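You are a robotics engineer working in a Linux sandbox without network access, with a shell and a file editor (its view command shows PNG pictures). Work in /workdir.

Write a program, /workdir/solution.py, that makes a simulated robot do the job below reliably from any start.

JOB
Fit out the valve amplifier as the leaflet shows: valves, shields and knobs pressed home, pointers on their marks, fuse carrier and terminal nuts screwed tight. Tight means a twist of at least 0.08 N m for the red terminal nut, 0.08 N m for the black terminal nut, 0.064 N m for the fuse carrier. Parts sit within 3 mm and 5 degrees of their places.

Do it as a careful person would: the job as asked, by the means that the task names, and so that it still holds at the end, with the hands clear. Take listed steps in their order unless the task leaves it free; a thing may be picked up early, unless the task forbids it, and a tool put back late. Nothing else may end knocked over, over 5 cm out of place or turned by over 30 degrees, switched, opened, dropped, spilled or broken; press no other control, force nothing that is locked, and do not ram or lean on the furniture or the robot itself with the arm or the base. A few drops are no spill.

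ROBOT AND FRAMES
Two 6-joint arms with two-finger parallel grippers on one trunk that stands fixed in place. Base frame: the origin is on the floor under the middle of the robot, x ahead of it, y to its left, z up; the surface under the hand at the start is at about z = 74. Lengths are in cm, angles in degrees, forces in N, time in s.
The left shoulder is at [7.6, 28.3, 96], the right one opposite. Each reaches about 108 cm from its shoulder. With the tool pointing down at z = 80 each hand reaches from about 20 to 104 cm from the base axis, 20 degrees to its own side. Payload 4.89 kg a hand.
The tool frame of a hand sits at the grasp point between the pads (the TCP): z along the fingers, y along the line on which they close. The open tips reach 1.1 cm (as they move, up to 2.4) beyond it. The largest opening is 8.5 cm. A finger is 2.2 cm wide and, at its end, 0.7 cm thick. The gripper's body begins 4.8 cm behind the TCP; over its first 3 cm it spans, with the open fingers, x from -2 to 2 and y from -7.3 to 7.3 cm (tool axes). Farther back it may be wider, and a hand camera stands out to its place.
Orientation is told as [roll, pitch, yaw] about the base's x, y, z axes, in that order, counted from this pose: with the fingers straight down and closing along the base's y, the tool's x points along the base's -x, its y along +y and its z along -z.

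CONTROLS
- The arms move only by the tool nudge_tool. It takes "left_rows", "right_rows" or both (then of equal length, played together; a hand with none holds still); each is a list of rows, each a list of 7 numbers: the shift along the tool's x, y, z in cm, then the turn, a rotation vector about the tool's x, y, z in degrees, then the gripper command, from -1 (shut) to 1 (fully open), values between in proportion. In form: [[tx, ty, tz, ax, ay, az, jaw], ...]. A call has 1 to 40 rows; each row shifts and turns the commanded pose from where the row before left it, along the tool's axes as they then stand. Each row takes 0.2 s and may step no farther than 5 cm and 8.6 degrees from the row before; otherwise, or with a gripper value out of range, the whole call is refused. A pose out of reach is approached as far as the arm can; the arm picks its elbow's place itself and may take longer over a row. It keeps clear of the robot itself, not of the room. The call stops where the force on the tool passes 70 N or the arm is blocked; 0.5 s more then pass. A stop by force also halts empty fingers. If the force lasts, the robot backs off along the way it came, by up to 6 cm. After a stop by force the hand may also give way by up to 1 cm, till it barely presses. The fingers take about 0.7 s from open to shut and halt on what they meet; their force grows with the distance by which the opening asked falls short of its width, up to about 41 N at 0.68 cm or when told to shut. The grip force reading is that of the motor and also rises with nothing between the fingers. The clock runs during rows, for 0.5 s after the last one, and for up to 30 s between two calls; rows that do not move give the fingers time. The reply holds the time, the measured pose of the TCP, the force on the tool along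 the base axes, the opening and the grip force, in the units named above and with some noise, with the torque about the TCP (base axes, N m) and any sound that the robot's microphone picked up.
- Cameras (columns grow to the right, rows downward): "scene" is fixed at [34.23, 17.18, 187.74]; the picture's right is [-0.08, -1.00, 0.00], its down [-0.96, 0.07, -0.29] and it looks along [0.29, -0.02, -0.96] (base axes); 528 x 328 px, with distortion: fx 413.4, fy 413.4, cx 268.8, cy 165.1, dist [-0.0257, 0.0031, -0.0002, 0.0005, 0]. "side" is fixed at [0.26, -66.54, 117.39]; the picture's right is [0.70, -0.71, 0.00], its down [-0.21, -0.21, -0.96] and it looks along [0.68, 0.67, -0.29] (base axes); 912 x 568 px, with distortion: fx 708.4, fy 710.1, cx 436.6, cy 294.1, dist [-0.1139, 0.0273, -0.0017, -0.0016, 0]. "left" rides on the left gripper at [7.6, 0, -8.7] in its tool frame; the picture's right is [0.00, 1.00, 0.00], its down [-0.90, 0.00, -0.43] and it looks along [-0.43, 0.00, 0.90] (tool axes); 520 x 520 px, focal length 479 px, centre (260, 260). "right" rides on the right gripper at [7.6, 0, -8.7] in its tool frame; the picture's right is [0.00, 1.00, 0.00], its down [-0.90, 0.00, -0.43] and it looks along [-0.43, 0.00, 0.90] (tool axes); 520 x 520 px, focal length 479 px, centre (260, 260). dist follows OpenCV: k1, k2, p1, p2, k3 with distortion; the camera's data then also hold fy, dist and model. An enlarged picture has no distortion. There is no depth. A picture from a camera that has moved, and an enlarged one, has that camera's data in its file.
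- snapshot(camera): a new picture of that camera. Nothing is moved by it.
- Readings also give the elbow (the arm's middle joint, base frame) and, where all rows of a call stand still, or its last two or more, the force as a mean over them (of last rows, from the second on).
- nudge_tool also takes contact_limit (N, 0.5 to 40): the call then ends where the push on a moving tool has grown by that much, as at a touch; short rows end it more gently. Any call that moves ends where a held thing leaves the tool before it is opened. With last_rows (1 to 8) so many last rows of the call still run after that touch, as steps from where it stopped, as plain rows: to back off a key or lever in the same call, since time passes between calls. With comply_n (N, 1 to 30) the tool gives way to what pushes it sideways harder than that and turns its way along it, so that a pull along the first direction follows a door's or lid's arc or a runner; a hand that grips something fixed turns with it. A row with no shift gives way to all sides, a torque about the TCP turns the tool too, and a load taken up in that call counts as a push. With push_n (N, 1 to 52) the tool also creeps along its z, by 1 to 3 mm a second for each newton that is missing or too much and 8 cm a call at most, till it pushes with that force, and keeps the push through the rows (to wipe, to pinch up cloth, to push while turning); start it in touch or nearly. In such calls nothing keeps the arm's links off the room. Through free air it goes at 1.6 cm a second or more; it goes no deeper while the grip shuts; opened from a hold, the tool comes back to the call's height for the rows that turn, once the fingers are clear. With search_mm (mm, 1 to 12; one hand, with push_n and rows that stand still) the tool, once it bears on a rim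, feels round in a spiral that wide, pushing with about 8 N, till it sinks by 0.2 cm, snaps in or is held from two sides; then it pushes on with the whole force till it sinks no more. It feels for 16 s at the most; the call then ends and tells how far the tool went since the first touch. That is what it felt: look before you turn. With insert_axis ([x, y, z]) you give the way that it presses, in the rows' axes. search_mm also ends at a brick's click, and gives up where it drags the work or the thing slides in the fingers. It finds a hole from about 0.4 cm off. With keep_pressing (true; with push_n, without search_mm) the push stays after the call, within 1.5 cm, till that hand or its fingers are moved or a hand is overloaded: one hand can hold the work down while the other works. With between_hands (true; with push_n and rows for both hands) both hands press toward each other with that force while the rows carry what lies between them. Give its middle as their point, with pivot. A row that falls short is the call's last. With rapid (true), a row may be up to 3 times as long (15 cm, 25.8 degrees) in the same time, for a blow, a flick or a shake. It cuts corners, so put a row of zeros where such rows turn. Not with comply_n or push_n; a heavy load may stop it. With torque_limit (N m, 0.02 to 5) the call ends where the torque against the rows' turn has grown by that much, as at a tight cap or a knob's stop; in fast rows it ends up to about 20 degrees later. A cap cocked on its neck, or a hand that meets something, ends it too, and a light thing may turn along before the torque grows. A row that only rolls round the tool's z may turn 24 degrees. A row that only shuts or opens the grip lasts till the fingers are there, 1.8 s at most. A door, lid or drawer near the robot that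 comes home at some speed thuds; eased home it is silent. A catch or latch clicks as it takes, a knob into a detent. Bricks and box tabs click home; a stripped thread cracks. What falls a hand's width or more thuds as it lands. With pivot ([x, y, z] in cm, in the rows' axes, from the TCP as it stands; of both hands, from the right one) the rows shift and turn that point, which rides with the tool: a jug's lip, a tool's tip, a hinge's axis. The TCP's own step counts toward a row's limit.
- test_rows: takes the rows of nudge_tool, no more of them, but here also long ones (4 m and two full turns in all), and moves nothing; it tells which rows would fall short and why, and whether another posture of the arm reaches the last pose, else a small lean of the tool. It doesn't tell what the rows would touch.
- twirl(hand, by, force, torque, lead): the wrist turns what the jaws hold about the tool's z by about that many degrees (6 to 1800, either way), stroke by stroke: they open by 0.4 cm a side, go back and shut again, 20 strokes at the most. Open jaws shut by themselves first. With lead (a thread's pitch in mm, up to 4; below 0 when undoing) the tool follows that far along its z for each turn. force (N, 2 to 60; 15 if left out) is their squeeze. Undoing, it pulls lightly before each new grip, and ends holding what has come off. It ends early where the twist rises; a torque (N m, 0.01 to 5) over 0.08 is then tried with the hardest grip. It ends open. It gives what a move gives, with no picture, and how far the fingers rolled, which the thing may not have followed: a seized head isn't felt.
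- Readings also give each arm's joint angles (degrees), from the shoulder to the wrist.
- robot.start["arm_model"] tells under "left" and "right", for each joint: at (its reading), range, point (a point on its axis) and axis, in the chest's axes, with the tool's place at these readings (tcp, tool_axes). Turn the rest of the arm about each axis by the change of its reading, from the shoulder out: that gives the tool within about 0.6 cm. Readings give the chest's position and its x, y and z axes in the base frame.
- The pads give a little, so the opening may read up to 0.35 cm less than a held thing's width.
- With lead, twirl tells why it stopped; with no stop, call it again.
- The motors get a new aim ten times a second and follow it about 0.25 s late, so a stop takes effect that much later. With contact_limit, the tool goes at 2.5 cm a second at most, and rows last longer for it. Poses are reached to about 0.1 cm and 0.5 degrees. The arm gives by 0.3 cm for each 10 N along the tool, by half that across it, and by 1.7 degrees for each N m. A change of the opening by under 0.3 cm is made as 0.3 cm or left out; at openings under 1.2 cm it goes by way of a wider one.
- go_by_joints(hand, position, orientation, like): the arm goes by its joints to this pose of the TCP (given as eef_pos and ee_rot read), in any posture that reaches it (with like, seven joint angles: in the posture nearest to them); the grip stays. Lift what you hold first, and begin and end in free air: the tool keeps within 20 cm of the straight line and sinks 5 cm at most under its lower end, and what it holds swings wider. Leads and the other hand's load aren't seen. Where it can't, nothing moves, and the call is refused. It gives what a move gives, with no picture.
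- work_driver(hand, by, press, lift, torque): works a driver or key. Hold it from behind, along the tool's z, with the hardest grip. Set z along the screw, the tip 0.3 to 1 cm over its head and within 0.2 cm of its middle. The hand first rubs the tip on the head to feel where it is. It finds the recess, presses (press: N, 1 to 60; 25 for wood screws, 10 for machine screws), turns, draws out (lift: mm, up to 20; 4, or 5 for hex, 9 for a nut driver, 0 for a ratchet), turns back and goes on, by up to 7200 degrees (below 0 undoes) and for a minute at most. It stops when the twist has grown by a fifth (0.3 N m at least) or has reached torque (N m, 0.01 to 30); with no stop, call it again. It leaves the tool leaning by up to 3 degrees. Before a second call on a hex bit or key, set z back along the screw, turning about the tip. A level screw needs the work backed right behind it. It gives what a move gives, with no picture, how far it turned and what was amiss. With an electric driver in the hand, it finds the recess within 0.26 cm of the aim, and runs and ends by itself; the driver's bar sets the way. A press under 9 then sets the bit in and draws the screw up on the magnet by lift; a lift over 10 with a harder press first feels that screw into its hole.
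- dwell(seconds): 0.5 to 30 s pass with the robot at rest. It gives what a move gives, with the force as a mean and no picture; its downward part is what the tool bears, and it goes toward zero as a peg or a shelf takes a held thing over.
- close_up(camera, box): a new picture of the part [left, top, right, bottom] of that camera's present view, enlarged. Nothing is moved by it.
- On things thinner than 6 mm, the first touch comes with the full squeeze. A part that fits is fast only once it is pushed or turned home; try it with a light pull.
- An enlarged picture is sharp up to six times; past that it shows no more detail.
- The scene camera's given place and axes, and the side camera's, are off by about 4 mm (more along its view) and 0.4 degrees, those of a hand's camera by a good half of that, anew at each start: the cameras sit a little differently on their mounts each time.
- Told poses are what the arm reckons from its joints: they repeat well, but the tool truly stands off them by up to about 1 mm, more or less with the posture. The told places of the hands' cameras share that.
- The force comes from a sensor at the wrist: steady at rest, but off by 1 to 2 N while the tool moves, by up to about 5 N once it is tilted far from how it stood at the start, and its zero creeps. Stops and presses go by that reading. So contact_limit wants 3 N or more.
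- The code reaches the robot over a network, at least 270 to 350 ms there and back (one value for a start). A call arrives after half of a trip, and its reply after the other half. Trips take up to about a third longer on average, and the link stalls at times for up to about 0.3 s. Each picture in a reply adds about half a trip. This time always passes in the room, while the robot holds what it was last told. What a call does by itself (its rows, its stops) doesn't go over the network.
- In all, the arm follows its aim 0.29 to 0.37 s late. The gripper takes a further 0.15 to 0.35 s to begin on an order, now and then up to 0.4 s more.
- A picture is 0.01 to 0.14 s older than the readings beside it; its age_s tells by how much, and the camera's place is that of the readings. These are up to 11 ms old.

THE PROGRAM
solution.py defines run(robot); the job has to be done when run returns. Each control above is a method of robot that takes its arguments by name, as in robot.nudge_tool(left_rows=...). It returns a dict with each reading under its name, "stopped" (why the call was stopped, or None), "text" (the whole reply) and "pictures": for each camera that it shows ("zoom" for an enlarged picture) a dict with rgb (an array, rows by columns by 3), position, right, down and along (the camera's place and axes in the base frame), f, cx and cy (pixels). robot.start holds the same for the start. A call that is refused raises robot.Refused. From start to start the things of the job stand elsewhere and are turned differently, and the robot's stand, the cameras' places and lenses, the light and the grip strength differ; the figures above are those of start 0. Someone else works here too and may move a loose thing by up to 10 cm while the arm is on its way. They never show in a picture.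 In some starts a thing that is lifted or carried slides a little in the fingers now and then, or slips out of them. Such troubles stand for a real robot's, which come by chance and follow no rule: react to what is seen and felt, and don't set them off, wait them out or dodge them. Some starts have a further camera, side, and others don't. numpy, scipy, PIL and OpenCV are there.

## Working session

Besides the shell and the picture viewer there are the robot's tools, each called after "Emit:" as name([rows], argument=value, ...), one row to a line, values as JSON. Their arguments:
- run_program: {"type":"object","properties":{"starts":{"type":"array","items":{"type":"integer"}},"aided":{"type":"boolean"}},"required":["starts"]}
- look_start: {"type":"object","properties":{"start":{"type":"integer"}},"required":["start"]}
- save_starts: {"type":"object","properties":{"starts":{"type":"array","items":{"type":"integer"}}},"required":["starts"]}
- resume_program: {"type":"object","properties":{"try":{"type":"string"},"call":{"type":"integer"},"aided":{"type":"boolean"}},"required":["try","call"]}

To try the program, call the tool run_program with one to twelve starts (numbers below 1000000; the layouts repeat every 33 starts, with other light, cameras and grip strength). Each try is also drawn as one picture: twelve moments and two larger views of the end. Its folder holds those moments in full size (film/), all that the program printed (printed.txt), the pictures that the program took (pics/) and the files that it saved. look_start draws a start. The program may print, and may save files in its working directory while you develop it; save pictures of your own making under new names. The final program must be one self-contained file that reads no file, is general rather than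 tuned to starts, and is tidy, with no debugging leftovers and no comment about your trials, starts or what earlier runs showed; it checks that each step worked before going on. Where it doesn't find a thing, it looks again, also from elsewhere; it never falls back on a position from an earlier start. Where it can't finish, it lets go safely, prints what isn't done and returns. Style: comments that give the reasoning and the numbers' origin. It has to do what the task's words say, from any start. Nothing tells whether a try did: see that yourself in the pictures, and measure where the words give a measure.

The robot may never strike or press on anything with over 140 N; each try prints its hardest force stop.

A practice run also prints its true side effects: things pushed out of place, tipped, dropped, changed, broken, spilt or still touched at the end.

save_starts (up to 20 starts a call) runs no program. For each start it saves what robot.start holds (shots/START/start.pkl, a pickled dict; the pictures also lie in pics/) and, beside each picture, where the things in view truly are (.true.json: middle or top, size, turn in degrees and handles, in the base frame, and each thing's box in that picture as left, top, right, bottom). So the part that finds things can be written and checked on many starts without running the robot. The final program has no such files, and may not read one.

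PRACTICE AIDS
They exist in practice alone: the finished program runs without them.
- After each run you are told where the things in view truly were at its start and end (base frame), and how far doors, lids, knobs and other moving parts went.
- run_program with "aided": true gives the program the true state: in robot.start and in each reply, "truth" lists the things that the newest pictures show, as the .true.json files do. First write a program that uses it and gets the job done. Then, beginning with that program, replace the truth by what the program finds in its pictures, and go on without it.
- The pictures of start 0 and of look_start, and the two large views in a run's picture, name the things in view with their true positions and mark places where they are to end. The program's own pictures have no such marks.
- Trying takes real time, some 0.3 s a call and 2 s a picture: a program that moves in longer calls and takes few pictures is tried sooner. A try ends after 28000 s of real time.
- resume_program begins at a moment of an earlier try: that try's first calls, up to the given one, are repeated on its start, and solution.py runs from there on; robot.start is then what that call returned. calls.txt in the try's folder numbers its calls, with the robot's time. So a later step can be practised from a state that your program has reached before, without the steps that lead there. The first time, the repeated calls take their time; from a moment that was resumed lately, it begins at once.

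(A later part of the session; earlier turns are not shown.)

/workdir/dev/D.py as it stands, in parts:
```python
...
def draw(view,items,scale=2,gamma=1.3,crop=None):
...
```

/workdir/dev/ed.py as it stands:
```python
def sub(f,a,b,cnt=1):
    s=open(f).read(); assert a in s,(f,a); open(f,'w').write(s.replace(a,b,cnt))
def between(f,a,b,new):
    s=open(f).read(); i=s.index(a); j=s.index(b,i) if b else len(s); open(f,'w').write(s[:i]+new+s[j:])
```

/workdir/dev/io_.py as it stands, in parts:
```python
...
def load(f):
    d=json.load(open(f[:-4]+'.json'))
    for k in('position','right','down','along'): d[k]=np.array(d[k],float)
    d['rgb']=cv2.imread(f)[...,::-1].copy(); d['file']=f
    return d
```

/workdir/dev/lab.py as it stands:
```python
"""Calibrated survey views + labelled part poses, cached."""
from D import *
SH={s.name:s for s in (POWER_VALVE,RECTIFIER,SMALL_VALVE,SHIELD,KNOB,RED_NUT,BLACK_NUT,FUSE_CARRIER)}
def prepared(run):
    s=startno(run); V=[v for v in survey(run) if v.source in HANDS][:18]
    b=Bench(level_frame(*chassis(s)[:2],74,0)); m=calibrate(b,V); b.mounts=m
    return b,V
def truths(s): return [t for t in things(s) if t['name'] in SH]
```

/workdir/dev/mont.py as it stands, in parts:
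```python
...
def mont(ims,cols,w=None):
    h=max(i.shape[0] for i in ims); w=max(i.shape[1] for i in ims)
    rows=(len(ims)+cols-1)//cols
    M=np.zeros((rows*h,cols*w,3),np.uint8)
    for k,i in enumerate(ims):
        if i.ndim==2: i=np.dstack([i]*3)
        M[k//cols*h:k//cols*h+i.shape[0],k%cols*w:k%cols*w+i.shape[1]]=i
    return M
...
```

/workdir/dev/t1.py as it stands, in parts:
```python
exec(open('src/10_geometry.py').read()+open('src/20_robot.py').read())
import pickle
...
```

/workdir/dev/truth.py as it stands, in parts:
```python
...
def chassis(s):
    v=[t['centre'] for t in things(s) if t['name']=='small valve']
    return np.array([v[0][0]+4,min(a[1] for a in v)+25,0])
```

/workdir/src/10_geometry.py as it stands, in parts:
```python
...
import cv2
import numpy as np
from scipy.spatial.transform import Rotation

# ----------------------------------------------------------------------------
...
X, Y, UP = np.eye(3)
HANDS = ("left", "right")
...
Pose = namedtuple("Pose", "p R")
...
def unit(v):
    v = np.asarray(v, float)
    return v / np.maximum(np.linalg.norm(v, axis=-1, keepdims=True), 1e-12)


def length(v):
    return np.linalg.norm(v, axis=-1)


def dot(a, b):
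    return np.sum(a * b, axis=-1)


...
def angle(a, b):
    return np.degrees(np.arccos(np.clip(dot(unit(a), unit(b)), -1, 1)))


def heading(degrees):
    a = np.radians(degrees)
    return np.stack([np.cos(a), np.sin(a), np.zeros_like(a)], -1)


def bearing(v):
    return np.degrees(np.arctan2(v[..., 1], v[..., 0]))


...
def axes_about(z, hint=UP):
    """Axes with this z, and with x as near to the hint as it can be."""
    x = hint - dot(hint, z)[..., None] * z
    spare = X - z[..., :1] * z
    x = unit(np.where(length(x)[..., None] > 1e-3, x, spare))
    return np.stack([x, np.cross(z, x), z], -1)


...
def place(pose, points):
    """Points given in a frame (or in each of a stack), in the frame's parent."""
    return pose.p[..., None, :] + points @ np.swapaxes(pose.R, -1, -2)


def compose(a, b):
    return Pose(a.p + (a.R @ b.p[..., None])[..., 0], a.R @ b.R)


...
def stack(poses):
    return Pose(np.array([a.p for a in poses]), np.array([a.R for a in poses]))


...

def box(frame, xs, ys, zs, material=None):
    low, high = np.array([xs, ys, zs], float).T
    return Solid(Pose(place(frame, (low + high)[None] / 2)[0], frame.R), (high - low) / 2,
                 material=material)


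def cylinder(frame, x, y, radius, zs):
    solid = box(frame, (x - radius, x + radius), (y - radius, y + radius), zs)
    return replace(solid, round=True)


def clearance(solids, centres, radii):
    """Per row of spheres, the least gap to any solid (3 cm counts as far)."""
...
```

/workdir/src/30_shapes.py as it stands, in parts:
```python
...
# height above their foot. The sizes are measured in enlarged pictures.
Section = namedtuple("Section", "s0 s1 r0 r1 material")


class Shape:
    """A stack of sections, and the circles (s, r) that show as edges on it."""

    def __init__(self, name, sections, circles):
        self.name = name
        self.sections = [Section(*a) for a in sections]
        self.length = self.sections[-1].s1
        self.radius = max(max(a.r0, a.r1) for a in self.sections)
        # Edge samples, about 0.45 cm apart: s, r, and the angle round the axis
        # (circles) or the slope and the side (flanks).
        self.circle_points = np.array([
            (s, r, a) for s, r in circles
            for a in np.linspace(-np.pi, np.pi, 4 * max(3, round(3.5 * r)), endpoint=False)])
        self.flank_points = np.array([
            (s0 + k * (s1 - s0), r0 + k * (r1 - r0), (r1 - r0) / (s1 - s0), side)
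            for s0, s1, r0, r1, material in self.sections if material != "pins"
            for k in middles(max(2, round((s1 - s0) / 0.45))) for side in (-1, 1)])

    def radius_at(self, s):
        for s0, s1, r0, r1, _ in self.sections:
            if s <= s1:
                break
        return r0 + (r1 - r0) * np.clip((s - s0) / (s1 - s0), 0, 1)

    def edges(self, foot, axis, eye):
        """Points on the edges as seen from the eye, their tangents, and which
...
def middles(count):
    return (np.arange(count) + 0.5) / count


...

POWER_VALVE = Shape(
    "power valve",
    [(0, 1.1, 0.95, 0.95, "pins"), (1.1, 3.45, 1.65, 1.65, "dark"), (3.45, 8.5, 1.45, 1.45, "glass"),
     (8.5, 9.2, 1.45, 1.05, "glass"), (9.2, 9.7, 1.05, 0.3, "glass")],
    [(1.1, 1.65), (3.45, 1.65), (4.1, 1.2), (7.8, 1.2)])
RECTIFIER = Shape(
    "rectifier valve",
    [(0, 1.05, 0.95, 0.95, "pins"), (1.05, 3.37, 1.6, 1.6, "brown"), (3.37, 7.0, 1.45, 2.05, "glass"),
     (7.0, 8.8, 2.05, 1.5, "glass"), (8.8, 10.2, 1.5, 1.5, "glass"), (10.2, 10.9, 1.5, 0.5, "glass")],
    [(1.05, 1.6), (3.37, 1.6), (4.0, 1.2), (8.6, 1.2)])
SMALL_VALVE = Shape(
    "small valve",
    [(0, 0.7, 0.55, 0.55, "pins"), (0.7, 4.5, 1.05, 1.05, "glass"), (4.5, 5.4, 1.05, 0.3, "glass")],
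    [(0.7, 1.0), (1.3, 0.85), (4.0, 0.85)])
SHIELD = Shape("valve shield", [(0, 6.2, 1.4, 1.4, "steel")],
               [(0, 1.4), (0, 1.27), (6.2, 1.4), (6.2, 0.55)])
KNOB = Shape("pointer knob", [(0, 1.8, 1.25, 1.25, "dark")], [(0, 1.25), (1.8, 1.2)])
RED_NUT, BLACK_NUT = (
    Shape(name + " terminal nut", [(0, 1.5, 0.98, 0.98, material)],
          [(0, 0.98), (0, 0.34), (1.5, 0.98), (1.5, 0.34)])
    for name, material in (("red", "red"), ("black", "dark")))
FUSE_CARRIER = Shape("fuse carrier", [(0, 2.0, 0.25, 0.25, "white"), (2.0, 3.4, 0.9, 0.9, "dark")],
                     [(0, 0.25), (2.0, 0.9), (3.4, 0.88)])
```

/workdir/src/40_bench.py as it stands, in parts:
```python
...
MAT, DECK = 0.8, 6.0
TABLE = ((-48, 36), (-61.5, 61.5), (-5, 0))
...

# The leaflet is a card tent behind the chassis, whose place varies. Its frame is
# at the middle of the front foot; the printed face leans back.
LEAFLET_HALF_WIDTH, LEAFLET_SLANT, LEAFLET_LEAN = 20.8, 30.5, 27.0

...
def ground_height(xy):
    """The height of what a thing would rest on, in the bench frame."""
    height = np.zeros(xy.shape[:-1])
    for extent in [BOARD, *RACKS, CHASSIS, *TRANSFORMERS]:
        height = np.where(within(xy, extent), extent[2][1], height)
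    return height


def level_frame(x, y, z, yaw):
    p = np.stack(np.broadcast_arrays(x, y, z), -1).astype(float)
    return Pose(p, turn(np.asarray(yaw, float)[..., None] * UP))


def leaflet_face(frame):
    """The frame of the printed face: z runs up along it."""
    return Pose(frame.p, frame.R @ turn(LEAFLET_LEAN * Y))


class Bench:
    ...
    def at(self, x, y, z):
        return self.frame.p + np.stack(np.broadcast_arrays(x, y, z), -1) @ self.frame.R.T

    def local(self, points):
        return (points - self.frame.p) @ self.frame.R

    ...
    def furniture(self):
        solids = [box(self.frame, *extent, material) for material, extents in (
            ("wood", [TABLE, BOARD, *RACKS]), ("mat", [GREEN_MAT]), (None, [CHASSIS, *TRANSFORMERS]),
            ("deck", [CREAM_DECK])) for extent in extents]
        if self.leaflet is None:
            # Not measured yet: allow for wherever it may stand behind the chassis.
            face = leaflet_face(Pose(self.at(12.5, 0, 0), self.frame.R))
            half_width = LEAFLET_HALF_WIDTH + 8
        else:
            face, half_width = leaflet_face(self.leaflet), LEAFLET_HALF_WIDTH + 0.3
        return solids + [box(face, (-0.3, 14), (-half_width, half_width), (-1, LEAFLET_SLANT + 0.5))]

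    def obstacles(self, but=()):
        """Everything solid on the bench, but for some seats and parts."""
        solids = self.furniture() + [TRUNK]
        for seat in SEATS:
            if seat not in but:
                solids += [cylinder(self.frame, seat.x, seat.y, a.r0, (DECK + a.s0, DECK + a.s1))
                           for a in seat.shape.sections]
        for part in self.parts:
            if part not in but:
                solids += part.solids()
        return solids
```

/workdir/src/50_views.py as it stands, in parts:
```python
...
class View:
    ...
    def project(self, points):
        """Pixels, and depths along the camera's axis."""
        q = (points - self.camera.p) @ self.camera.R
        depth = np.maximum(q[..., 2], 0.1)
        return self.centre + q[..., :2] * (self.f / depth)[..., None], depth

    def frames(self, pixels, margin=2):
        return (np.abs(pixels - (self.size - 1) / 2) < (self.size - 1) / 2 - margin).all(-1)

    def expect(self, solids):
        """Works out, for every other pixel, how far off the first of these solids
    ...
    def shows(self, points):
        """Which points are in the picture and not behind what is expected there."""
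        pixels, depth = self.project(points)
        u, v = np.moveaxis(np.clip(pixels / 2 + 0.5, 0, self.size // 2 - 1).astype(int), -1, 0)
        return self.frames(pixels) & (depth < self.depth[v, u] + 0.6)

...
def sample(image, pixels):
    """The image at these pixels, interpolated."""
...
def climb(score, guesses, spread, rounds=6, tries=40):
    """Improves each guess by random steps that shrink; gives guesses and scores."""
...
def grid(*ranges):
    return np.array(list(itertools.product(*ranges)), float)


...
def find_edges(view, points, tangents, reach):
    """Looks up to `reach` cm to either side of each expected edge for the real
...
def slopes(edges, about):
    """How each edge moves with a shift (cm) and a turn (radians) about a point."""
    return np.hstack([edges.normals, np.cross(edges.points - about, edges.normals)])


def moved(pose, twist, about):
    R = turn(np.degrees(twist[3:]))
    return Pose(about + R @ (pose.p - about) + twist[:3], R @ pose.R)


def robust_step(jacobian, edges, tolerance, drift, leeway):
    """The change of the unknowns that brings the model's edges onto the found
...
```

View /workdir/view/a.png

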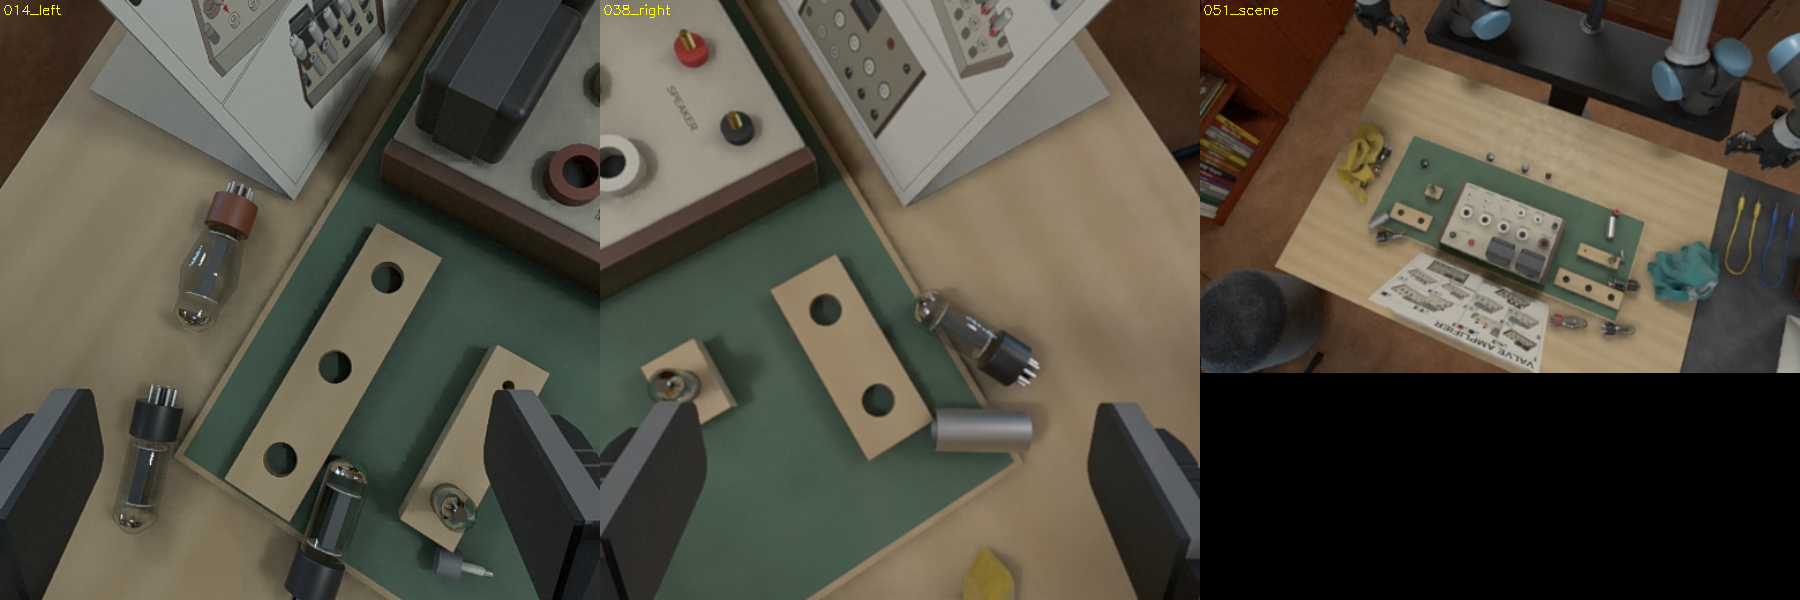

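```bash
cd /workdir && python - <<'E'
import sys; sys.path.insert(0,'dev')
from ed import *
f='src/10_geometry.py'
sub(f,"import numpy as np\n","import numpy as np\nfrom scipy import ndimage\n")
sub(f,'''def box(frame''','''class Heap:
    """A soft thing, given by the 1 cm cubes that it fills."""

    def __init__(self, frame, corner, filled):
        self.frame, self.corner = frame, corner
        self.field = ndimage.distance_transform_edt(~filled) - ndimage.distance_transform_edt(filled)
        self.field -= 0.5 * np.sign(self.field)
        ends = box(frame, *np.column_stack([corner, corner + filled.shape]))
        self.pose, self.half = ends.pose, ends.half

    def distance(self, points):
        cells = (points - self.frame.p) @ self.frame.R - self.corner
        return ndimage.map_coordinates(self.field, cells.T, order=1, mode="nearest")


def box(frame''')
f='src/30_shapes.py'
sub(f,'''    """A stack of sections, and the circles (s, r) that show as edges on it."""

    def __init__(self, name, sections, circles):
''','''    """A stack of sections, and the circles (s, r) that show as edges on it.
    A valve also has an anode, which shows dark through the glass."""

    def __init__(self, name, sections, circles, anode=None):
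''')
sub(f,'''            for k in middles(max(2, round((s1 - s0) / 0.45))) for side in (-1, 1)])
''','''            for k in middles(max(2, round((s1 - s0) / 0.45))) for side in (-1, 1)])
        # Points well inside, and the tint that any picture should have there.
        cores = [a for a in self.sections if a.material in TINTS]
        cores += [Section(*anode, anode[-1], "dim")] if anode else []
        inside = [(0.65 * r0 * heading(90.0 * k + 360 * share) + (s0 + share * (s1 - s0)) * UP,
                   TINTS.index(material)) for s0, s1, r0, _, material in cores
                  for share in middles(max(2, round((s1 - s0) / 0.7))) for k in range(4)]
        self.inside, self.inside_tints = (np.array([a[k] for a in inside]) for k in (0, 1))
''')
sub(f,'''Section = namedtuple("Section", "s0 s1 r0 r1 material")
''','''Section = namedtuple("Section", "s0 s1 r0 r1 material")
TINTS = ["grey", "dark", "dim", "steel", "red", "brown", "wood", "strange"]
''')
between(f,'POWER_VALVE = Shape(',None,'''POWER_VALVE = Shape(
    "power valve",
    [(0, 1.1, 0.95, 0.95, "pins"), (1.1, 3.45, 1.65, 1.65, "dark"), (3.45, 8.5, 1.45, 1.45, "glass"),
     (8.5, 9.2, 1.45, 1.05, "glass"), (9.2, 9.7, 1.05, 0.3, "glass")],
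    [(1.1, 1.65), (3.45, 1.65), (4.1, 1.2), (7.8, 1.2)], anode=(4.3, 7.6, 0.5))
RECTIFIER = Shape(
    "rectifier valve",
    [(0, 1.05, 0.95, 0.95, "pins"), (1.05, 3.37, 1.6, 1.6, "brown"), (3.37, 7.0, 1.45, 2.05, "glass"),
     (7.0, 8.8, 2.05, 1.5, "glass"), (8.8, 10.2, 1.5, 1.5, "glass"), (10.2, 10.9, 1.5, 0.5, "glass")],
    [(1.05, 1.6), (3.37, 1.6), (4.0, 1.2), (8.6, 1.2)], anode=(4.2, 8.4, 0.5))
SMALL_VALVE = Shape(
    "small valve",
    [(0, 0.7, 0.55, 0.55, "pins"), (0.7, 4.5, 1.05, 1.05, "glass"), (4.5, 5.4, 1.05, 0.3, "glass")],
    [(0.7, 1.0), (1.3, 0.85), (4.0, 0.85)], anode=(1.5, 3.8, 0.4))
SHIELD = Shape("valve shield", [(0, 6.2, 1.4, 1.4, "steel")],
               [(0, 1.4), (0, 1.27), (6.2, 1.4), (6.2, 0.55)])
KNOB = Shape("pointer knob", [(0, 1.8, 1.25, 1.19, "dark")], [(0, 1.25), (1.8, 1.17)])
RED_NUT, BLACK_NUT = (
    Shape(name + " terminal nut", [(0, 0.4, 0.7, 0.7, material), (0.4, 1.5, 0.98, 0.98, material)],
          [(0, 0.7), (0, 0.34), (0.4, 0.98), (1.5, 0.98), (1.5, 0.34)])
    for name, material in (("red", "red"), ("black", "dark")))
FUSE_CARRIER = Shape("fuse carrier", [(0, 2.0, 0.25, 0.25, "steel"), (2.0, 3.4, 0.9, 0.9, "grey")],
                     [(0, 0.25), (2.0, 0.9), (3.4, 0.88)])


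@dataclass(eq=False)
class Part:
    """A part and its pose: at its foot, z along it, and x along a knob's pointer."""
    shape: Shape
    pose: Pose
    seat: object = None  # once it is fitted

    @property
    def axis(self):
        return self.pose.R[:, 2]

    @property
    def middle(self):
        return self.pose.p + self.axis * self.shape.length / 2

    def solids(self):
        """Cylinders; a cone is cut into slices that differ by 1.5 mm at most."""
        solids = []
        for s0, s1, r0, r1, _ in self.shape.sections:
            cuts = np.linspace(0, 1, 2 + min(int(abs(r1 - r0) / 0.15), int((s1 - s0) / 0.6)))
            solids += [cylinder(self.pose, 0, 0, r0 + (a + b) / 2 * (r1 - r0),
                                (s0 + a * (s1 - s0), s0 + b * (s1 - s0))) for a, b in zip(cuts, cuts[1:])]
        return solids

    def spheres(self):
        """Small spheres that line its surface."""
        centres = [(min(r0, r1) - 0.25) * heading(a) + s * UP for s0, s1, r0, r1, _ in self.shape.sections
                   for s in np.linspace(s0 + 0.2, s1 - 0.2, 2 + int((s1 - s0) / 1.5))
                   for a in middles(6) * 360]
        return place(self.pose, np.array(centres)), np.full(len(centres), 0.25)
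''')
f='src/40_bench.py'
sub(f,'''# The leaflet is a card tent behind the chassis, whose place varies. Its frame is
# at the middle of the front foot; the printed face leans back.
LEAFLET_HALF_WIDTH, LEAFLET_SLANT, LEAFLET_LEAN = 20.8, 30.5, 27.0''','''# The leaflet is a card stand behind the chassis, whose place varies. Its frame is
# at the middle of the front foot; the printed face leans back over a base sheet.
LEAFLET_HALF_WIDTH, LEAFLET_DEPTH, LEAFLET_SLANT, LEAFLET_LEAN = 20.8, 17.5, 30.5, 27.0''')
between(f,'        if self.leaflet is None:','    def obstacles','''        if self.leaflet is None:
            # Not measured yet: allow for wherever it may stand behind the chassis.
            foot, half_width = Pose(self.at(12.5, 0, 0), self.frame.R), LEAFLET_HALF_WIDTH + 8
        else:
            foot, half_width = self.leaflet, LEAFLET_HALF_WIDTH + 0.3
        width = (-half_width, half_width)
        return solids + [box(leaflet_face(foot), (-0.3, 3), width, (-1, LEAFLET_SLANT + 0.5)),
                         box(foot, (0, LEAFLET_DEPTH + 0.5), width, (0, 0.2))]

''')
E
cat > src/55_colours.py <<'E'
# ----------------------------------------------------------------------------
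# Colours
# ----------------------------------------------------------------------------

# Brightness, warmth (red over blue) and greenness, all as logarithms, measured in
# the hand cameras' pictures with their cast taken out. Shade only lowers the first.
GROUND_HUES = np.array([(0, 0, 0), (0, 0.44, 0.03), (-0.57, -0.02, 0.17), (0.08, 0.19, 0)])
# Warmth and greenness of each material, and how far each scatters.
CHROMAS = {"wood": (0.44, 0.03, 0.08, 0.035), "mat": (-0.02, 0.17, 0.06, 0.04),
           "mat's edge": (0.21, 0.1, 0.09, 0.035), "deck": (0.19, 0, 0.05, 0.025),
           "grey": (0.03, -0.035, 0.1, 0.04), "red": (1.06, -0.46, 0.25, 0.1),
           "brown": (0.72, -0.18, 0.17, 0.06)}


def hues(view):
    r, g, b = np.moveaxis(cv2.GaussianBlur(view.colour, (0, 0), 0.8)[::2, ::2], -1, 0)
    return np.dstack([(r + g + b) / 3, r - b, g - (r + b) / 2])


def colour_cast(views):
    """What one camera and the light add to all hues, from the bench's known colours."""
    return np.median(np.vstack([(hues(view) - GROUND_HUES[view.ground])[view.ground > 0][::7]
                                for view in views]), 0)


def classify(view, cast):
    """Gives the view its tints: how much each pixel looks like each of TINTS. A last
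    channel tells where that means anything, which is in front of a known ground."""
    light, warmth, greenness = np.moveaxis(hues(view) - cast, -1, 0)
    odds = {name: np.exp(-((warmth - w) / dw) ** 2 / 2 - ((greenness - g) / dg) ** 2 / 2)
            for name, (w, g, dw, dg) in CHROMAS.items()}
    odds["deck"] *= view.ground == GROUNDS.index("deck")
    odds["strange"] = np.full(light.shape, np.exp(-4.5 ** 2 / 2))
    total = sum(odds.values())
    tints = {name: a / total for name, a in odds.items()}
    tints["dark"] = tints["grey"] * np.clip(0.7 - (light + 0.3) / 0.6, 0.3, 1)
    tints["steel"] = tints["grey"] * np.clip((light + 0.9) / 0.5, 0.1, 1)
    # Glass mirrors what is round it, so an anode may be no more than darker than the ground.
    darker = np.clip((GROUND_HUES[view.ground, 0] - light - 0.25) / 0.4, 0, 0.8)
    tints["dim"] = np.maximum(tints["dark"], darker * (1 - tints["strange"]))
    known = view.ground > 0
    view.tints = np.dstack([tints[name] * known for name in TINTS] + [known]).astype(np.float32)


def tints_at(views, points):
    """The mean tints at these points over the views that show them; the last
    channel is the number of those views."""
    total = np.zeros(points.shape[:-1] + (len(TINTS) + 1,))
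    for view in views:
        shown = view.shows(points)
        if shown.any():
            total[shown] += sample(view.tints, view.project(points[shown])[0] / 2)
    total[..., :-1] /= total[..., -1:] + 0.1
    return total
E
cat >> src/60_finding.py <<'E'



def find_leaflet(bench, views):
    """The leaflet's frame, from its base sheet's outline: bare wood shows just outside
    it in some view, and in none just inside. The views must expect no leaflet."""
    def outline(grow):
        w = LEAFLET_HALF_WIDTH + grow
        corners = [(LEAFLET_DEPTH - 4, w, 0), (-grow, w, 0), (-grow, -w, 0), (LEAFLET_DEPTH - 4, -w, 0)]
        return np.vstack([a + middles(10)[:, None] * np.subtract(b, a) for a, b in zip(corners, corners[1:])])

    marks = np.array([outline(grow) for grow in (0.3, 1.2, -0.3, -1.2)]).reshape(-1, 3)
    cells = grid(np.arange(8, 34, 0.25), np.arange(-36, 36, 0.25), [0])
    wood = np.max([tints_at([view], bench.at(*cells.T))[:, TINTS.index("wood")] for view in views], 0)
    wood = wood.reshape(104, -1).astype(np.float32)

    def score(guesses):
        x, y, yaw = guesses.T
        points = place(level_frame(x, y, 0, yaw), marks)
        outside, inside = np.split(sample(wood, (points - cells[0])[..., 1::-1] / 0.25), 2, -1)
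        return (outside - inside).mean(-1)

    guesses = grid(np.arange(12, 20), np.arange(-9, 10), np.arange(-9, 10, 3))
    guesses, scores = climb(score, guesses[np.argsort(-score(guesses))[:3]], (0.5, 0.5, 1.5))
    x, y, yaw = guesses[scores.argmax()]
    return compose(bench.frame, level_frame(x, y, 0, yaw)), scores.max()


def find_cloths(bench, views):
    """Heaps of whatever else lies on the table: the space that has a strange colour
    in all views, and slopes no more steeply than a crumpled cloth does."""
    ranges = [np.arange(*TABLE[0]), np.arange(*TABLE[1]), np.arange(0.5, 18)]
    cells = grid(*ranges).reshape(*map(len, ranges), 3)
    low = tints_at(views, bench.at(*np.moveaxis(cells[:, :, 1], -1, 0)))[..., TINTS.index("strange")]
    patches, count = ndimage.label(ndimage.binary_opening(low > 0.5, np.ones((2, 2))))
    heaps = []
    for k in range(1, count + 1):
        patch = ndimage.binary_fill_holes(patches == k)
        if patch.sum() > 20:
            filled = patch[..., None] & (ranges[2] < 1.5 + 1.6 * ndimage.distance_transform_edt(patch)[..., None])
            tints = tints_at(views, bench.at(*cells[filled].T))
            filled[filled] = (tints[:, TINTS.index("strange")] > 0.5) | (tints[:, -1] < 0.5)
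            near = ndimage.find_objects(ndimage.binary_dilation(patch, iterations=8).astype(int))[0]
            heaps.append(Heap(bench.frame, cells[near][0, 0, 0], filled[near]))
    return heaps
E
cat > src/65_parts.py <<'E'
# ----------------------------------------------------------------------------
# Finding the parts
# ----------------------------------------------------------------------------

def part_edges(part, views, reach):
    found = []
    for view in views:
        points, tangents, seen = part.shape.edges(part.pose.p, part.axis, view.camera.p)
        seen = seen & view.shows(points)
        if seen.sum() > 5:
            found.append(find_edges(view, points[seen], tangents[seen], reach))
    return found


def support(found):
    """The share of the expected edges that are there, clear and within a pixel."""
    if not found:
        return 0.0
    offsets, strengths, pixel = (np.concatenate([e[k] for e in found]) for k in (2, 3, 4))
    return float(np.mean(strengths / (strengths + 0.03) * np.exp(-offsets ** 2 / (2 * pixel ** 2 + 0.004))))


def fitted(part, views, leeway, axes=np.eye(3), reaches=(0.4, 0.3, 0.2, 0.12)):
    """The part moved onto its edges in the views, and their support. It has so much
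    leeway along these axes (cm) and about them (radians)."""
    basis, drift = np.kron(np.eye(2), axes), np.zeros(6)
    for reach in reaches:
        found = part_edges(part, views, reach)
        if not found:
            return part, 0.0
        jacobian = np.vstack([slopes(edges, part.middle) for edges in found]) @ basis
        step = robust_step(jacobian, found, reach / 2, drift, leeway)
        drift += step
        part = replace(part, pose=moved(part.pose, basis @ step, part.middle))
    return part, support(part_edges(part, views, 0.12))


def poses_of(shape, guesses):
    """Poses from rows of: the middle, and the axis at any length."""
    axes = unit(guesses[:, 3:])
    return Pose(guesses[:, :3] - axes * shape.length / 2, axes_about(axes))


def float_height(bench, shape, poses):
    """How far a part so placed is above the ground; in a rack's hole it may be below."""
    s = np.linspace(0, shape.length, 9)
    axis = poses.R[..., 2]
    points = bench.local(poses.p[:, None] + s[:, None] * axis[:, None])
    radii = np.array([shape.radius_at(a) for a in s]) * length(axis[:, None, :2])
    return (points[..., 2] - radii - ground_height(points)).min(-1)


def likeness(bench, shape, poses, views):
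    """How well the tints agree with a part so placed, 1 at best, less for floating or sinking."""
    tints = tints_at(views, place(poses, shape.inside))
    agree = np.take_along_axis(tints, shape.inside_tints[None, :, None], -1)[..., 0].mean(-1)
    height = float_height(bench, shape, poses)
    sunk = -height - (shape.sections[0].s1 if shape.sections[0].material == "pins" else 0) * (poses.R[:, 2, 2] > 0.97)
    return agree - 0.3 * np.maximum(np.maximum(height, sunk) - 0.15, 0)


def spots(bench, views, around=None, radius=np.inf):
    """Where the tints say that something lies on the ground, 1.5 cm apart at least."""
    ranges = [np.arange(*TABLE[0], 0.5), np.arange(*TABLE[1], 0.5)]
    xy = grid(*ranges).reshape(*map(len, ranges), 2)
    points = bench.at(xy[..., 0], xy[..., 1], ground_height(xy) + 1.0)
    wanted = np.ones(xy.shape[:2], bool) if around is None else length((points - around)[..., :2]) < radius
    tints = tints_at(views, points[wanted])
    strength = np.zeros(wanted.shape)
    strength[wanted] = np.maximum(tints[:, [TINTS.index(a) for a in ("grey", "red", "brown")]].sum(-1),
                                  0.7 * tints[:, TINTS.index("dim")])
    strength = ndimage.gaussian_filter(strength, 1.0)
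    peaks = (strength == ndimage.maximum_filter(strength, 5)) & (strength > 0.3)
    return points[peaks][np.argsort(-strength[peaks])][:150]


def candidates(bench, shape, views, places, count):
    """The best few ways in which this shape could stand or lie at the places,
    each with its merit from 0 to 1."""
    axes = np.vstack([heading(middles(24) * 360), UP, -UP])
    along = np.arange(-0.5, 0.51, 1.2 / max(shape.length, 2.4)) * (shape.length - 1.5)
    ways = np.unique([np.append(a * axis * [1, 1, 0], axis) for a in along for axis in axes], axis=0)
    guesses = (np.pad(places, ((0, 0), (0, 3)))[:, None] + ways).reshape(-1, 6)
    guesses[:, 2] -= float_height(bench, shape, poses_of(shape, guesses))
    if shape.sections[0].material == "pins":
        in_rack = (guesses[:, 5] > 0.5) & (ground_height(bench.local(guesses[:, :3])) > MAT)
        guesses[in_rack, 2] -= shape.sections[0].s1
    near = [[view for view in views if view.shows(a)] for a in places]

    found = []
    scores = np.array([likeness(bench, shape, poses_of(shape, some), seen_by)
                       for some, seen_by in zip(guesses.reshape(len(places), -1, 6), near)])
    for k in np.argsort(-scores.max(1))[:count]:
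        some, upright = guesses.reshape(len(places), -1, 6)[k], np.abs(ways[:, 5]) > 0.5
        best = list(np.nonzero(upright)[0]) + list(np.argsort(upright - scores[k])[:2])
        best = [a for a in best if scores[k, a] > max(0.2, scores[k].max() - 0.3)]
        if best:
            spread = np.array([0.3] * 3 + [0.5 / max(shape.length, 4)] * 3)
            some = climb(lambda g: likeness(bench, shape, poses_of(shape, g), near[k]), some[best], spread, 4, 24)[0]
            for pose in zip(*poses_of(shape, some)):
                part, edges = fitted(Part(shape, Pose(*pose)), near[k], [0.5] * 3 + [0.3] * 3)
                found.append((part, edges, likeness(bench, shape, stack([part.pose]), near[k])[0]))
    return found
E
cat > dev/p1.py <<'E'
from lab import *
L=pickle.load(open('dev/labels.pkl','rb'))
def ready(s,run=None):
    b,V=prepared(run or f'runs/008_start{s}')
    for v in V: v.expect(b.furniture()[:-2])
    for h in HANDS:
        W=[v for v in V if v.source==h]; c=colour_cast(W)
        for v in W: classify(v,c); v.cast=c
    b.leaflet,sc=find_leaflet(b,V)
    for v in V: v.expect(b.obstacles()); classify(v,v.cast)
    b.cloths=find_cloths(b,V)
    return b,V,sc
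if __name__=='__main__':
  for s in map(int,sys.argv[1:]):
    t0=time.time(); b,V,sc=ready(s); t1=time.time(); P=spots(b,V)
    print(s,'leaflet',b.local(b.leaflet.p),bearing(b.leaflet.R[:,0]).round(1),round(sc,2),'cloths',[(b.local(h.pose.p),(h.field<0).sum(),(h.field<0).any((0,1)).sum()) for h in b.cloths],'spots',len(P),round(t1-t0,1))
    for name,sh in SH.items():
        t0=time.time(); T=[Part(sh,Pose(*p)) for n,p,_,_ in L[s] if n==name]
        C=candidates(b,sh,V,P,len(T)*4+8); good=[[] for t in T]; bad=[]
        for p,e,c in C:
            k=[i for i,t in enumerate(T) if length(t.middle-p.middle)<.5 and (abs(dot(t.axis,p.axis)) if sh in(SHIELD,) else dot(t.axis,p.axis))>.95]
            (good[k[0]] if k else bad).append((round(e*c,2),round(e,2),round(float(c),2)))
        f=lambda x:'%.2f/%.2f'%x[1:]
        print(f'  {name:19}',[f(max(g)) if g else None for g in good],'| bad',[f(x) for x in sorted(bad)[::-1][:4]],round(time.time()-t0,1))
E
python dev/p1.py 0 2 4
```

```text
0 leaflet [14.98 -2.7   0.  ] -1.4 0.76 cloths [(array([-9. , 49.5,  9.5]), np.int64(1184), np.int64(12)), (array([ -5. , -49. ,   9.5]), np.int64(1228), np.int64(9))] spots 50 3.0
  power valve         ['0.51/0.92', '0.52/0.92', '0.64/0.57', '0.46/0.91'] | bad ['0.32/0.81', '0.30/0.75', '0.38/0.56', '0.32/0.52'] 1.0
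  rectifier valve     ['0.56/0.96'] | bad ['0.42/0.52', '0.27/0.78', '0.28/0.61', '0.28/0.60'] 0.7
  small valve         [None, None] | bad ['0.38/0.86', '0.34/0.92', '0.31/0.93', '0.30/0.97'] 0.7
  valve shield        ['0.66/0.93', '0.67/0.78'] | bad ['0.52/0.58', '0.37/0.69', '0.27/0.74', '0.26/0.74'] 0.7
  pointer knob        ['0.64/0.80', '0.71/0.89', '0.73/0.87'] | bad ['0.66/0.81', '0.66/0.78', '0.67/0.75', '0.41/0.94'] 0.7
  red terminal nut    ['0.67/0.97'] | bad ['0.47/0.89', '0.32/0.85', '0.27/0.92'] 0.1
  black terminal nut  ['0.67/0.92'] | bad ['0.46/0.91', '0.37/0.97', '0.35/0.92', '0.35/0.88'] 0.6
  fuse carrier        ['0.59/0.91'] | bad ['0.42/0.95', '0.38/0.84', '0.32/0.88', '0.41/0.66'] 0.4
2 leaflet [14.96  0.05 -0.  ] 0.0 0.72 cloths [(array([-9.5, 49.5,  9.5]), np.int64(1236), np.int64(13)), (array([ -5. , -49.5,   9.5]), np.int64(1202), np.int64(11))] spots 51 3.1
  power valve         ['0.45/0.86', '0.53/0.61', '0.46/0.92', '0.42/0.87'] | bad ['0.44/0.79', '0.31/0.84', '0.25/0.91', '0.28/0.75'] 1.1
  rectifier valve     ['0.44/0.45'] | bad ['0.32/0.62', '0.29/0.64', '0.31/0.59', '0.28/0.65'] 0.8
  small valve         [None, None] | bad ['0.41/0.80', '0.40/0.75', '0.36/0.82', '0.34/0.88'] 0.8
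  valve shield        ['0.54/0.85', '0.57/0.77'] | bad ['0.29/0.73', '0.27/0.78', '0.28/0.71', '0.27/0.74'] 0.9
  pointer knob        ['0.69/0.90', '0.64/0.88', '0.63/0.92'] | bad ['0.60/0.91', '0.63/0.75', '0.58/0.69', '0.37/0.81'] 0.8
  red terminal nut    ['0.48/0.83'] | bad ['0.34/0.89', '0.35/0.82', '0.25/0.89'] 0.1
  black terminal nut  ['0.39/0.84'] | bad ['0.33/0.92', '0.29/0.89', '0.29/0.88', '0.27/0.91'] 0.6
  fuse carrier        ['0.45/0.80'] | bad ['0.49/0.84', '0.43/0.87', '0.38/0.85', '0.39/0.80'] 0.5
4 leaflet [15.    0.12  0.  ] -0.1 0.78 cloths [(array([-9.5, 49.5,  9.5]), np.int64(1211), np.int64(12)), (array([ -5. , -49. ,   9.5]), np.int64(1190), np.int64(9))] spots 53 2.9
  power valve         ['0.53/0.87', '0.53/0.88', '0.50/0.87', '0.46/0.95'] | bad ['0.33/0.92', '0.29/0.76', '0.25/0.79', '0.26/0.73'] 1.2
  rectifier valve     ['0.60/0.89'] | bad ['0.35/0.86', '0.34/0.58', '0.29/0.63', '0.24/0.61'] 0.7
  small valve         [None, None] | bad ['0.50/0.73', '0.39/0.92', '0.36/0.91', '0.37/0.87'] 0.7
  valve shield        ['0.61/0.91', '0.62/0.72'] | bad ['0.37/0.71', '0.26/0.83', '0.26/0.75', '0.23/0.77'] 0.7
  pointer knob        ['0.63/0.84', '0.71/0.87', '0.65/0.90'] | bad ['0.75/0.84', '0.64/0.89', '0.68/0.70', '0.43/0.82'] 0.7
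  red terminal nut    ['0.75/0.96'] | bad ['0.48/0.92', '0.37/0.92', '0.26/0.76'] 0.1
  black terminal nut  [None] | bad ['0.50/0.80', '0.37/0.83', '0.37/0.82', '0.34/0.86'] 0.5
  fuse carrier        ['0.54/0.94'] | bad ['0.38/0.89', '0.34/0.92', '0.37/0.81', '0.30/0.90'] 0.4
```

```bash
cd /workdir && python - <<'E'
import sys; sys.path.insert(0,'dev')
from ed import *
f='src/65_parts.py'
between(f,'def candidates(',None,'''def resting_guesses(bench, shape, spot):
    """The ways in which a shape can stand on a spot or lie across it."""
    along = np.linspace(-0.5, 0.5, 1 + int(shape.length / 1.2)) * max(shape.length - 2, 0)
    ways = [(0, 0, 0, 0, 0, sign) for sign in (1, -1)]
    ways += [(*(a * axis), *axis) for a in along for axis in heading(middles(24) * 360)]
    guesses = np.pad(spot, (0, 3)) + ways
    guesses[:, 2] -= float_height(bench, shape, poses_of(shape, guesses))
    if ground_height(bench.local(spot)) > MAT:
        guesses[0, 2] -= shape.pins
    return guesses


def candidates(bench, shape, views, places, count):
    """The shape fitted at the places that suit it best, as (merit, part)."""
    trials = []
    for spot in places:
        near = [view for view in views if view.shows(spot)]
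        guesses = resting_guesses(bench, shape, spot)
        trials.append((likeness(bench, shape, poses_of(shape, guesses), near), guesses, near))
    found = []
    for scores, guesses, near in sorted(trials, key=lambda a: -a[0].max())[:count]:
        # The tints can't tell which way a short part lies, so there the edges choose.
        lying = 2 + np.argsort(-scores[2:])[:2 if shape.length > 4 else 24]
        chosen = [k for k in (0, 1, *lying) if scores[k] > max(0.15, scores.max() - 0.45)]
        if not chosen:
            continue
        guesses = guesses[chosen]
        if shape.length > 4:
            guesses = climb(lambda g: likeness(bench, shape, poses_of(shape, g), near), guesses,
                            [0.3] * 3 + [0.6 / shape.length] * 3, rounds=4, tries=24)[0]
        parts = [Part(shape, Pose(*pose)) for pose in zip(*poses_of(shape, guesses))]
        parts.sort(key=lambda part: -support(part_edges(part, near, 0.35), 0.2))
        for part in parts[:5]:
            part, edges = fitted(part, near, [0.5] * 3 + [0.3] * 3)
            found.append((merit(bench, part, near, edges), part))
    return found


def merit(bench, part, views, edges):
    """How sure it is that the part is there. The edges count most."""
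    return edges * (0.4 + 0.6 * max(likeness(bench, part.shape, stack([part.pose]), views)[0], 0))


def overlap(part, solids):
    return clearance(solids, *part.spheres()) < -0.45


def find_parts(bench, views, wanted, around=None, radius=np.inf):
    """Looks for these shapes wherever no known part lies. Large shapes come first,
    since a small one can pass for a piece of them."""
    wanted, found = list(wanted), []
    places = spots(bench, views, around, radius)
    for large in (True, False):
        taken = [solid for part in bench.parts + found for solid in part.solids()]
        places = places[clearance(taken, places[:, None], 0) > 0.3]
        options = [option for shape in dict.fromkeys(wanted) if (shape.length > 6) == large
                   for option in candidates(bench, shape, views, places, 8 + 4 * wanted.count(shape))]
        for score, part in sorted(options, key=lambda a: -a[0]):
            if score > LEAST_MERIT and part.shape in wanted and not overlap(part, taken):
                wanted.remove(part.shape)
                found.append(part); part.score = score
                taken += part.solids()
    find_parts.options = options
    return found
''')
sub(f,'''def support(found):
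    """The share of the expected edges that are there, clear and within a pixel."""''','''def support(found, tolerance=0.045):
    """The share of the expected edges that are there: clear, and within about a
    pixel plus the tolerance."""''')
sub(f,"np.exp(-offsets ** 2 / (2 * pixel ** 2 + 0.004))))","np.exp(-offsets ** 2 / (pixel ** 2 + tolerance ** 2) / 2)))")
sub(f,'''(shape.sections[0].s1 if shape.sections[0].material == "pins" else 0) * (poses''','shape.pins * (poses')
sub(f,"def part_edges(","LEAST_MERIT = 0.25\n\n\ndef part_edges(")
sub('src/30_shapes.py','''        # Edge samples,''','''        self.pins = sum(a.s1 for a in self.sections if a.material == "pins")
        # Edge samples,''')
E
cat > dev/p2.py <<'E'
from p1 import *
KIT=[RED_NUT,BLACK_NUT,FUSE_CARRIER]+3*[KNOB]+2*[SMALL_VALVE,SHIELD]+[RECTIFIER]+4*[POWER_VALVE]
def report(s,F):
    T=truths(s); row=''; used=set()
    for p in sorted(F,key=lambda p:list(SH).index(p.shape.name)):
        t=min((t for t in T if t['name']==p.shape.name),key=lambda t:length(p.middle-t['centre'])); d=length(p.middle-t['centre']); dt=angle(p.axis,UP)-t['tilt']
        row+=' %s%.2f'%(p.shape.name[:2],getattr(p,'score',0))+('' if d<.35 and abs(dt)<8 else '(!%.1f %d)'%(d,dt))
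    return row
if __name__=='__main__':
  for s in map(int,sys.argv[1:]):
    b,V,sc=ready(s); t0=time.time(); F=find_parts(b,V,KIT)
    taken=[a for p in F for a in p.solids()]
    rest=[(round(float(m),2),p.shape.name[:2]) for m,p in sorted(find_parts.options,key=lambda a:-a[0]) if not overlap(p,taken)][:2]
    print(s,len(F),report(s,F),rest,round(time.time()-t0,1))
E
python dev/p2.py 0 1 2 3 4 5 > /tmp/a & python dev/p2.py 6 7 8 9 10 11 > /tmp/b; wait; cat /tmp/a /tmp/b
```

```text
0 15  po0.50 po0.49 po0.43 po0.39 re0.55 sm0.40(!10.4 7) sm0.33(!12.2 9) va0.63 va0.58 po0.69 po0.63 po0.57 re0.65 bl0.64 fu0.55 [(0.31, 'sm'), (0.31, 'fu')] 7.0
1 14  po0.52 po0.50 po0.40 po0.32(!0.7 -10) re0.54 sm0.26(!30.4 95) va0.57 va0.54 po0.67(!0.4 177) po0.63 po0.62 re0.46 bl0.59 fu0.53 [(0.3, 'fu'), (0.3, 'fu')] 6.9
2 15  po0.45 po0.42 po0.39 po0.38 re0.27(!0.5 0) sm0.32(!10.3 7) sm0.32(!31.4 164) va0.49 va0.49 po0.65 po0.61(!0.4 174) po0.60 re0.36(!0.3 161) bl0.35(!0.4 6) fu0.30(!0.4 -2) [(0.31, 'sm'), (0.29, 'fu')] 8.4
3 15  po0.51 po0.49 po0.49 po0.38 re0.52 sm0.42(!10.4 11) sm0.40(!10.4 8) va0.60 va0.54 po0.69(!0.3 175) po0.63 po0.62 re0.71 bl0.66 fu0.59 [(0.28, 'fu'), (0.27, 'bl')] 7.8
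4 15  po0.49 po0.49 po0.46 po0.44 re0.57 sm0.43(!12.2 2) sm0.38(!10.5 8) va0.58 va0.52 po0.66(!0.2 172) po0.62 po0.61 re0.73 bl0.58 fu0.33(!0.6 1) [(0.33, 'po'), (0.33, 'po')] 7.3
5 14  po0.44 po0.43 po0.40(!0.4 -1) po0.29(!0.9 16) sm0.34(!24.7 170) sm0.27(!28.1 171) va0.57 va0.49 po0.63 po0.57(!0.1 178) po0.29(!34.1 90) re0.55 bl0.49 fu0.61 [(0.31, 'fu'), (0.31, 'bl')] 8.1
6 15  po0.47 po0.46 po0.45 po0.36(!40.8 93) re0.47 sm0.33(!28.5 98) sm0.30(!22.3 80) va0.63 va0.52 po0.68 po0.66 po0.32(!43.5 100) re0.66 bl0.61 fu0.47 [(0.31, 'fu'), (0.3, 'fu')] 7.9
7 14  po0.54 po0.51 po0.45 po0.45 re0.59 sm0.25(!17.4 165) va0.61 va0.60 po0.66(!0.1 177) po0.63 po0.63 re0.73 bl0.74 fu0.55 [(0.3, 'fu'), (0.29, 'fu')] 8.7
8 15  po0.51(!0.4 0) po0.51 po0.43 po0.41(!0.4 6) re0.52 sm0.30(!12.5 16) sm0.27(!32.1 163) va0.66 va0.55 po0.64 po0.63 po0.61 re0.76 bl0.68 fu0.61 [(0.3, 'fu'), (0.29, 'bl')] 7.9
9 15  po0.51 po0.50 po0.45(!0.4 2) po0.43 re0.55 sm0.35(!22.1 165) sm0.32(!12.3 8) va0.66 va0.63 po0.69(!0.2 176) po0.67 po0.66 re0.77 bl0.68 fu0.55 [(0.41, 'fu'), (0.36, 're')] 8.2
10 15  po0.47 po0.47 po0.44 po0.42 re0.56 sm0.37(!10.4 11) sm0.37(!12.1 12) va0.69 va0.50 po0.74(!0.2 179) po0.69 po0.61(!0.2 178) re0.63 bl0.63 fu0.26(!29.6 3) [(0.28, 'sm'), (0.26, 'fu')] 7.7
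11 14  po0.50 po0.48 po0.48 po0.44 re0.54 sm0.45(!23.2 12) sm0.33(!32.2 165) va0.57 va0.57 po0.66 po0.52(!0.2 178) po0.51 re0.62 fu0.54 [(0.3, 'fu'), (0.27, 'fu')] 7.9
```

```bash
cd /workdir && cat > dev/o8.py <<'E'
from p2 import *
ims=[]
for a in sys.argv[1:]:
    s,name=a.split(':'); s=int(s); b,V,_=ready(s); F=find_parts(b,V,KIT)
    for t in truths(s):
        if t['name'].startswith(name) and not any(p.shape.name==t['name'] and length(p.middle-t['centre'])<.38 for p in F):
            c=np.array(t['centre']); W=[v for v in V if v.frames(v.project(c)[0])]
            print(s,t['name'],b.local(c),t['tilt'],[bool(v.shows(c)) for v in W],tints_at(V,c[None]))
            row=[]
            for v in W[:5]:
                it=[(spots(b,V),(0,0,255))]
                for p in F:
                    if length(p.middle-c)<3: P,T,k=p.shape.edges(p.pose.p,p.axis,v.camera.p); it.append((P[k],(0,255,255)))
                row.append(cv2.resize(draw(v,it,scale=3,crop=(c,SH[t['name']].length+4)),(200,200),interpolation=cv2.INTER_AREA))
            ims+=row+[np.zeros((200,200,3),np.uint8)]*(5-len(row))
cv2.imwrite('view/a.png',mont(ims,10))
E
python dev/o8.py 5:re 5:po 6:po 11:bl 10:fu 4:fu 0:sm 2:fu 2:bl
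```

```text
5 rectifier valve [ 6.03 29.96  6.49] 0 [True, True, True, True] [[0.31 0.28 0.8  0.2  0.   0.   0.24 0.   4.  ]]
5 power valve [ -5.78 -41.45   2.09] 82 [False, True, True, True] [[0.97 0.96 0.96 0.46 0.   0.   0.   0.   3.  ]]
5 pointer knob [-22.62  -8.78   1.19] 86 [True, True] [[0.95 0.95 0.95 0.1  0.   0.   0.   0.   2.  ]]
11 black terminal nut [-16.35  13.94   1.59] 0 [True, True, True] [[0.95 0.95 0.96 0.09 0.   0.   0.   0.   3.  ]]
10 fuse carrier [-9.82 30.6   1.75] 90 [False, False, True, True, True] [[0.97 0.29 0.29 0.97 0.   0.   0.   0.   3.  ]]
4 fuse carrier [-7.14 36.47  1.75] 90 [True, True, True, True, True] [[0.98 0.29 0.29 0.98 0.   0.   0.   0.   5.  ]]
0 small valve [-4.04 33.5   5.1 ] 0 [True, True, True, True, True] [[0.25 0.24 0.72 0.14 0.   0.01 0.28 0.   5.  ]]
0 small valve [ -3.95 -25.     5.1 ] 0 [True, True, True] [[0.   0.   0.64 0.   0.   0.   0.47 0.   2.84]]
2 fuse carrier [-9.51 34.56  1.88] 90 [True, True, True, True] [[0.89 0.34 0.34 0.89 0.   0.   0.   0.   4.  ]]
2 black terminal nut [-16.03   9.66   1.68] 0 [True, True, True, True] [[0.98 0.98 0.98 0.16 0.   0.   0.   0.   4.  ]]
```

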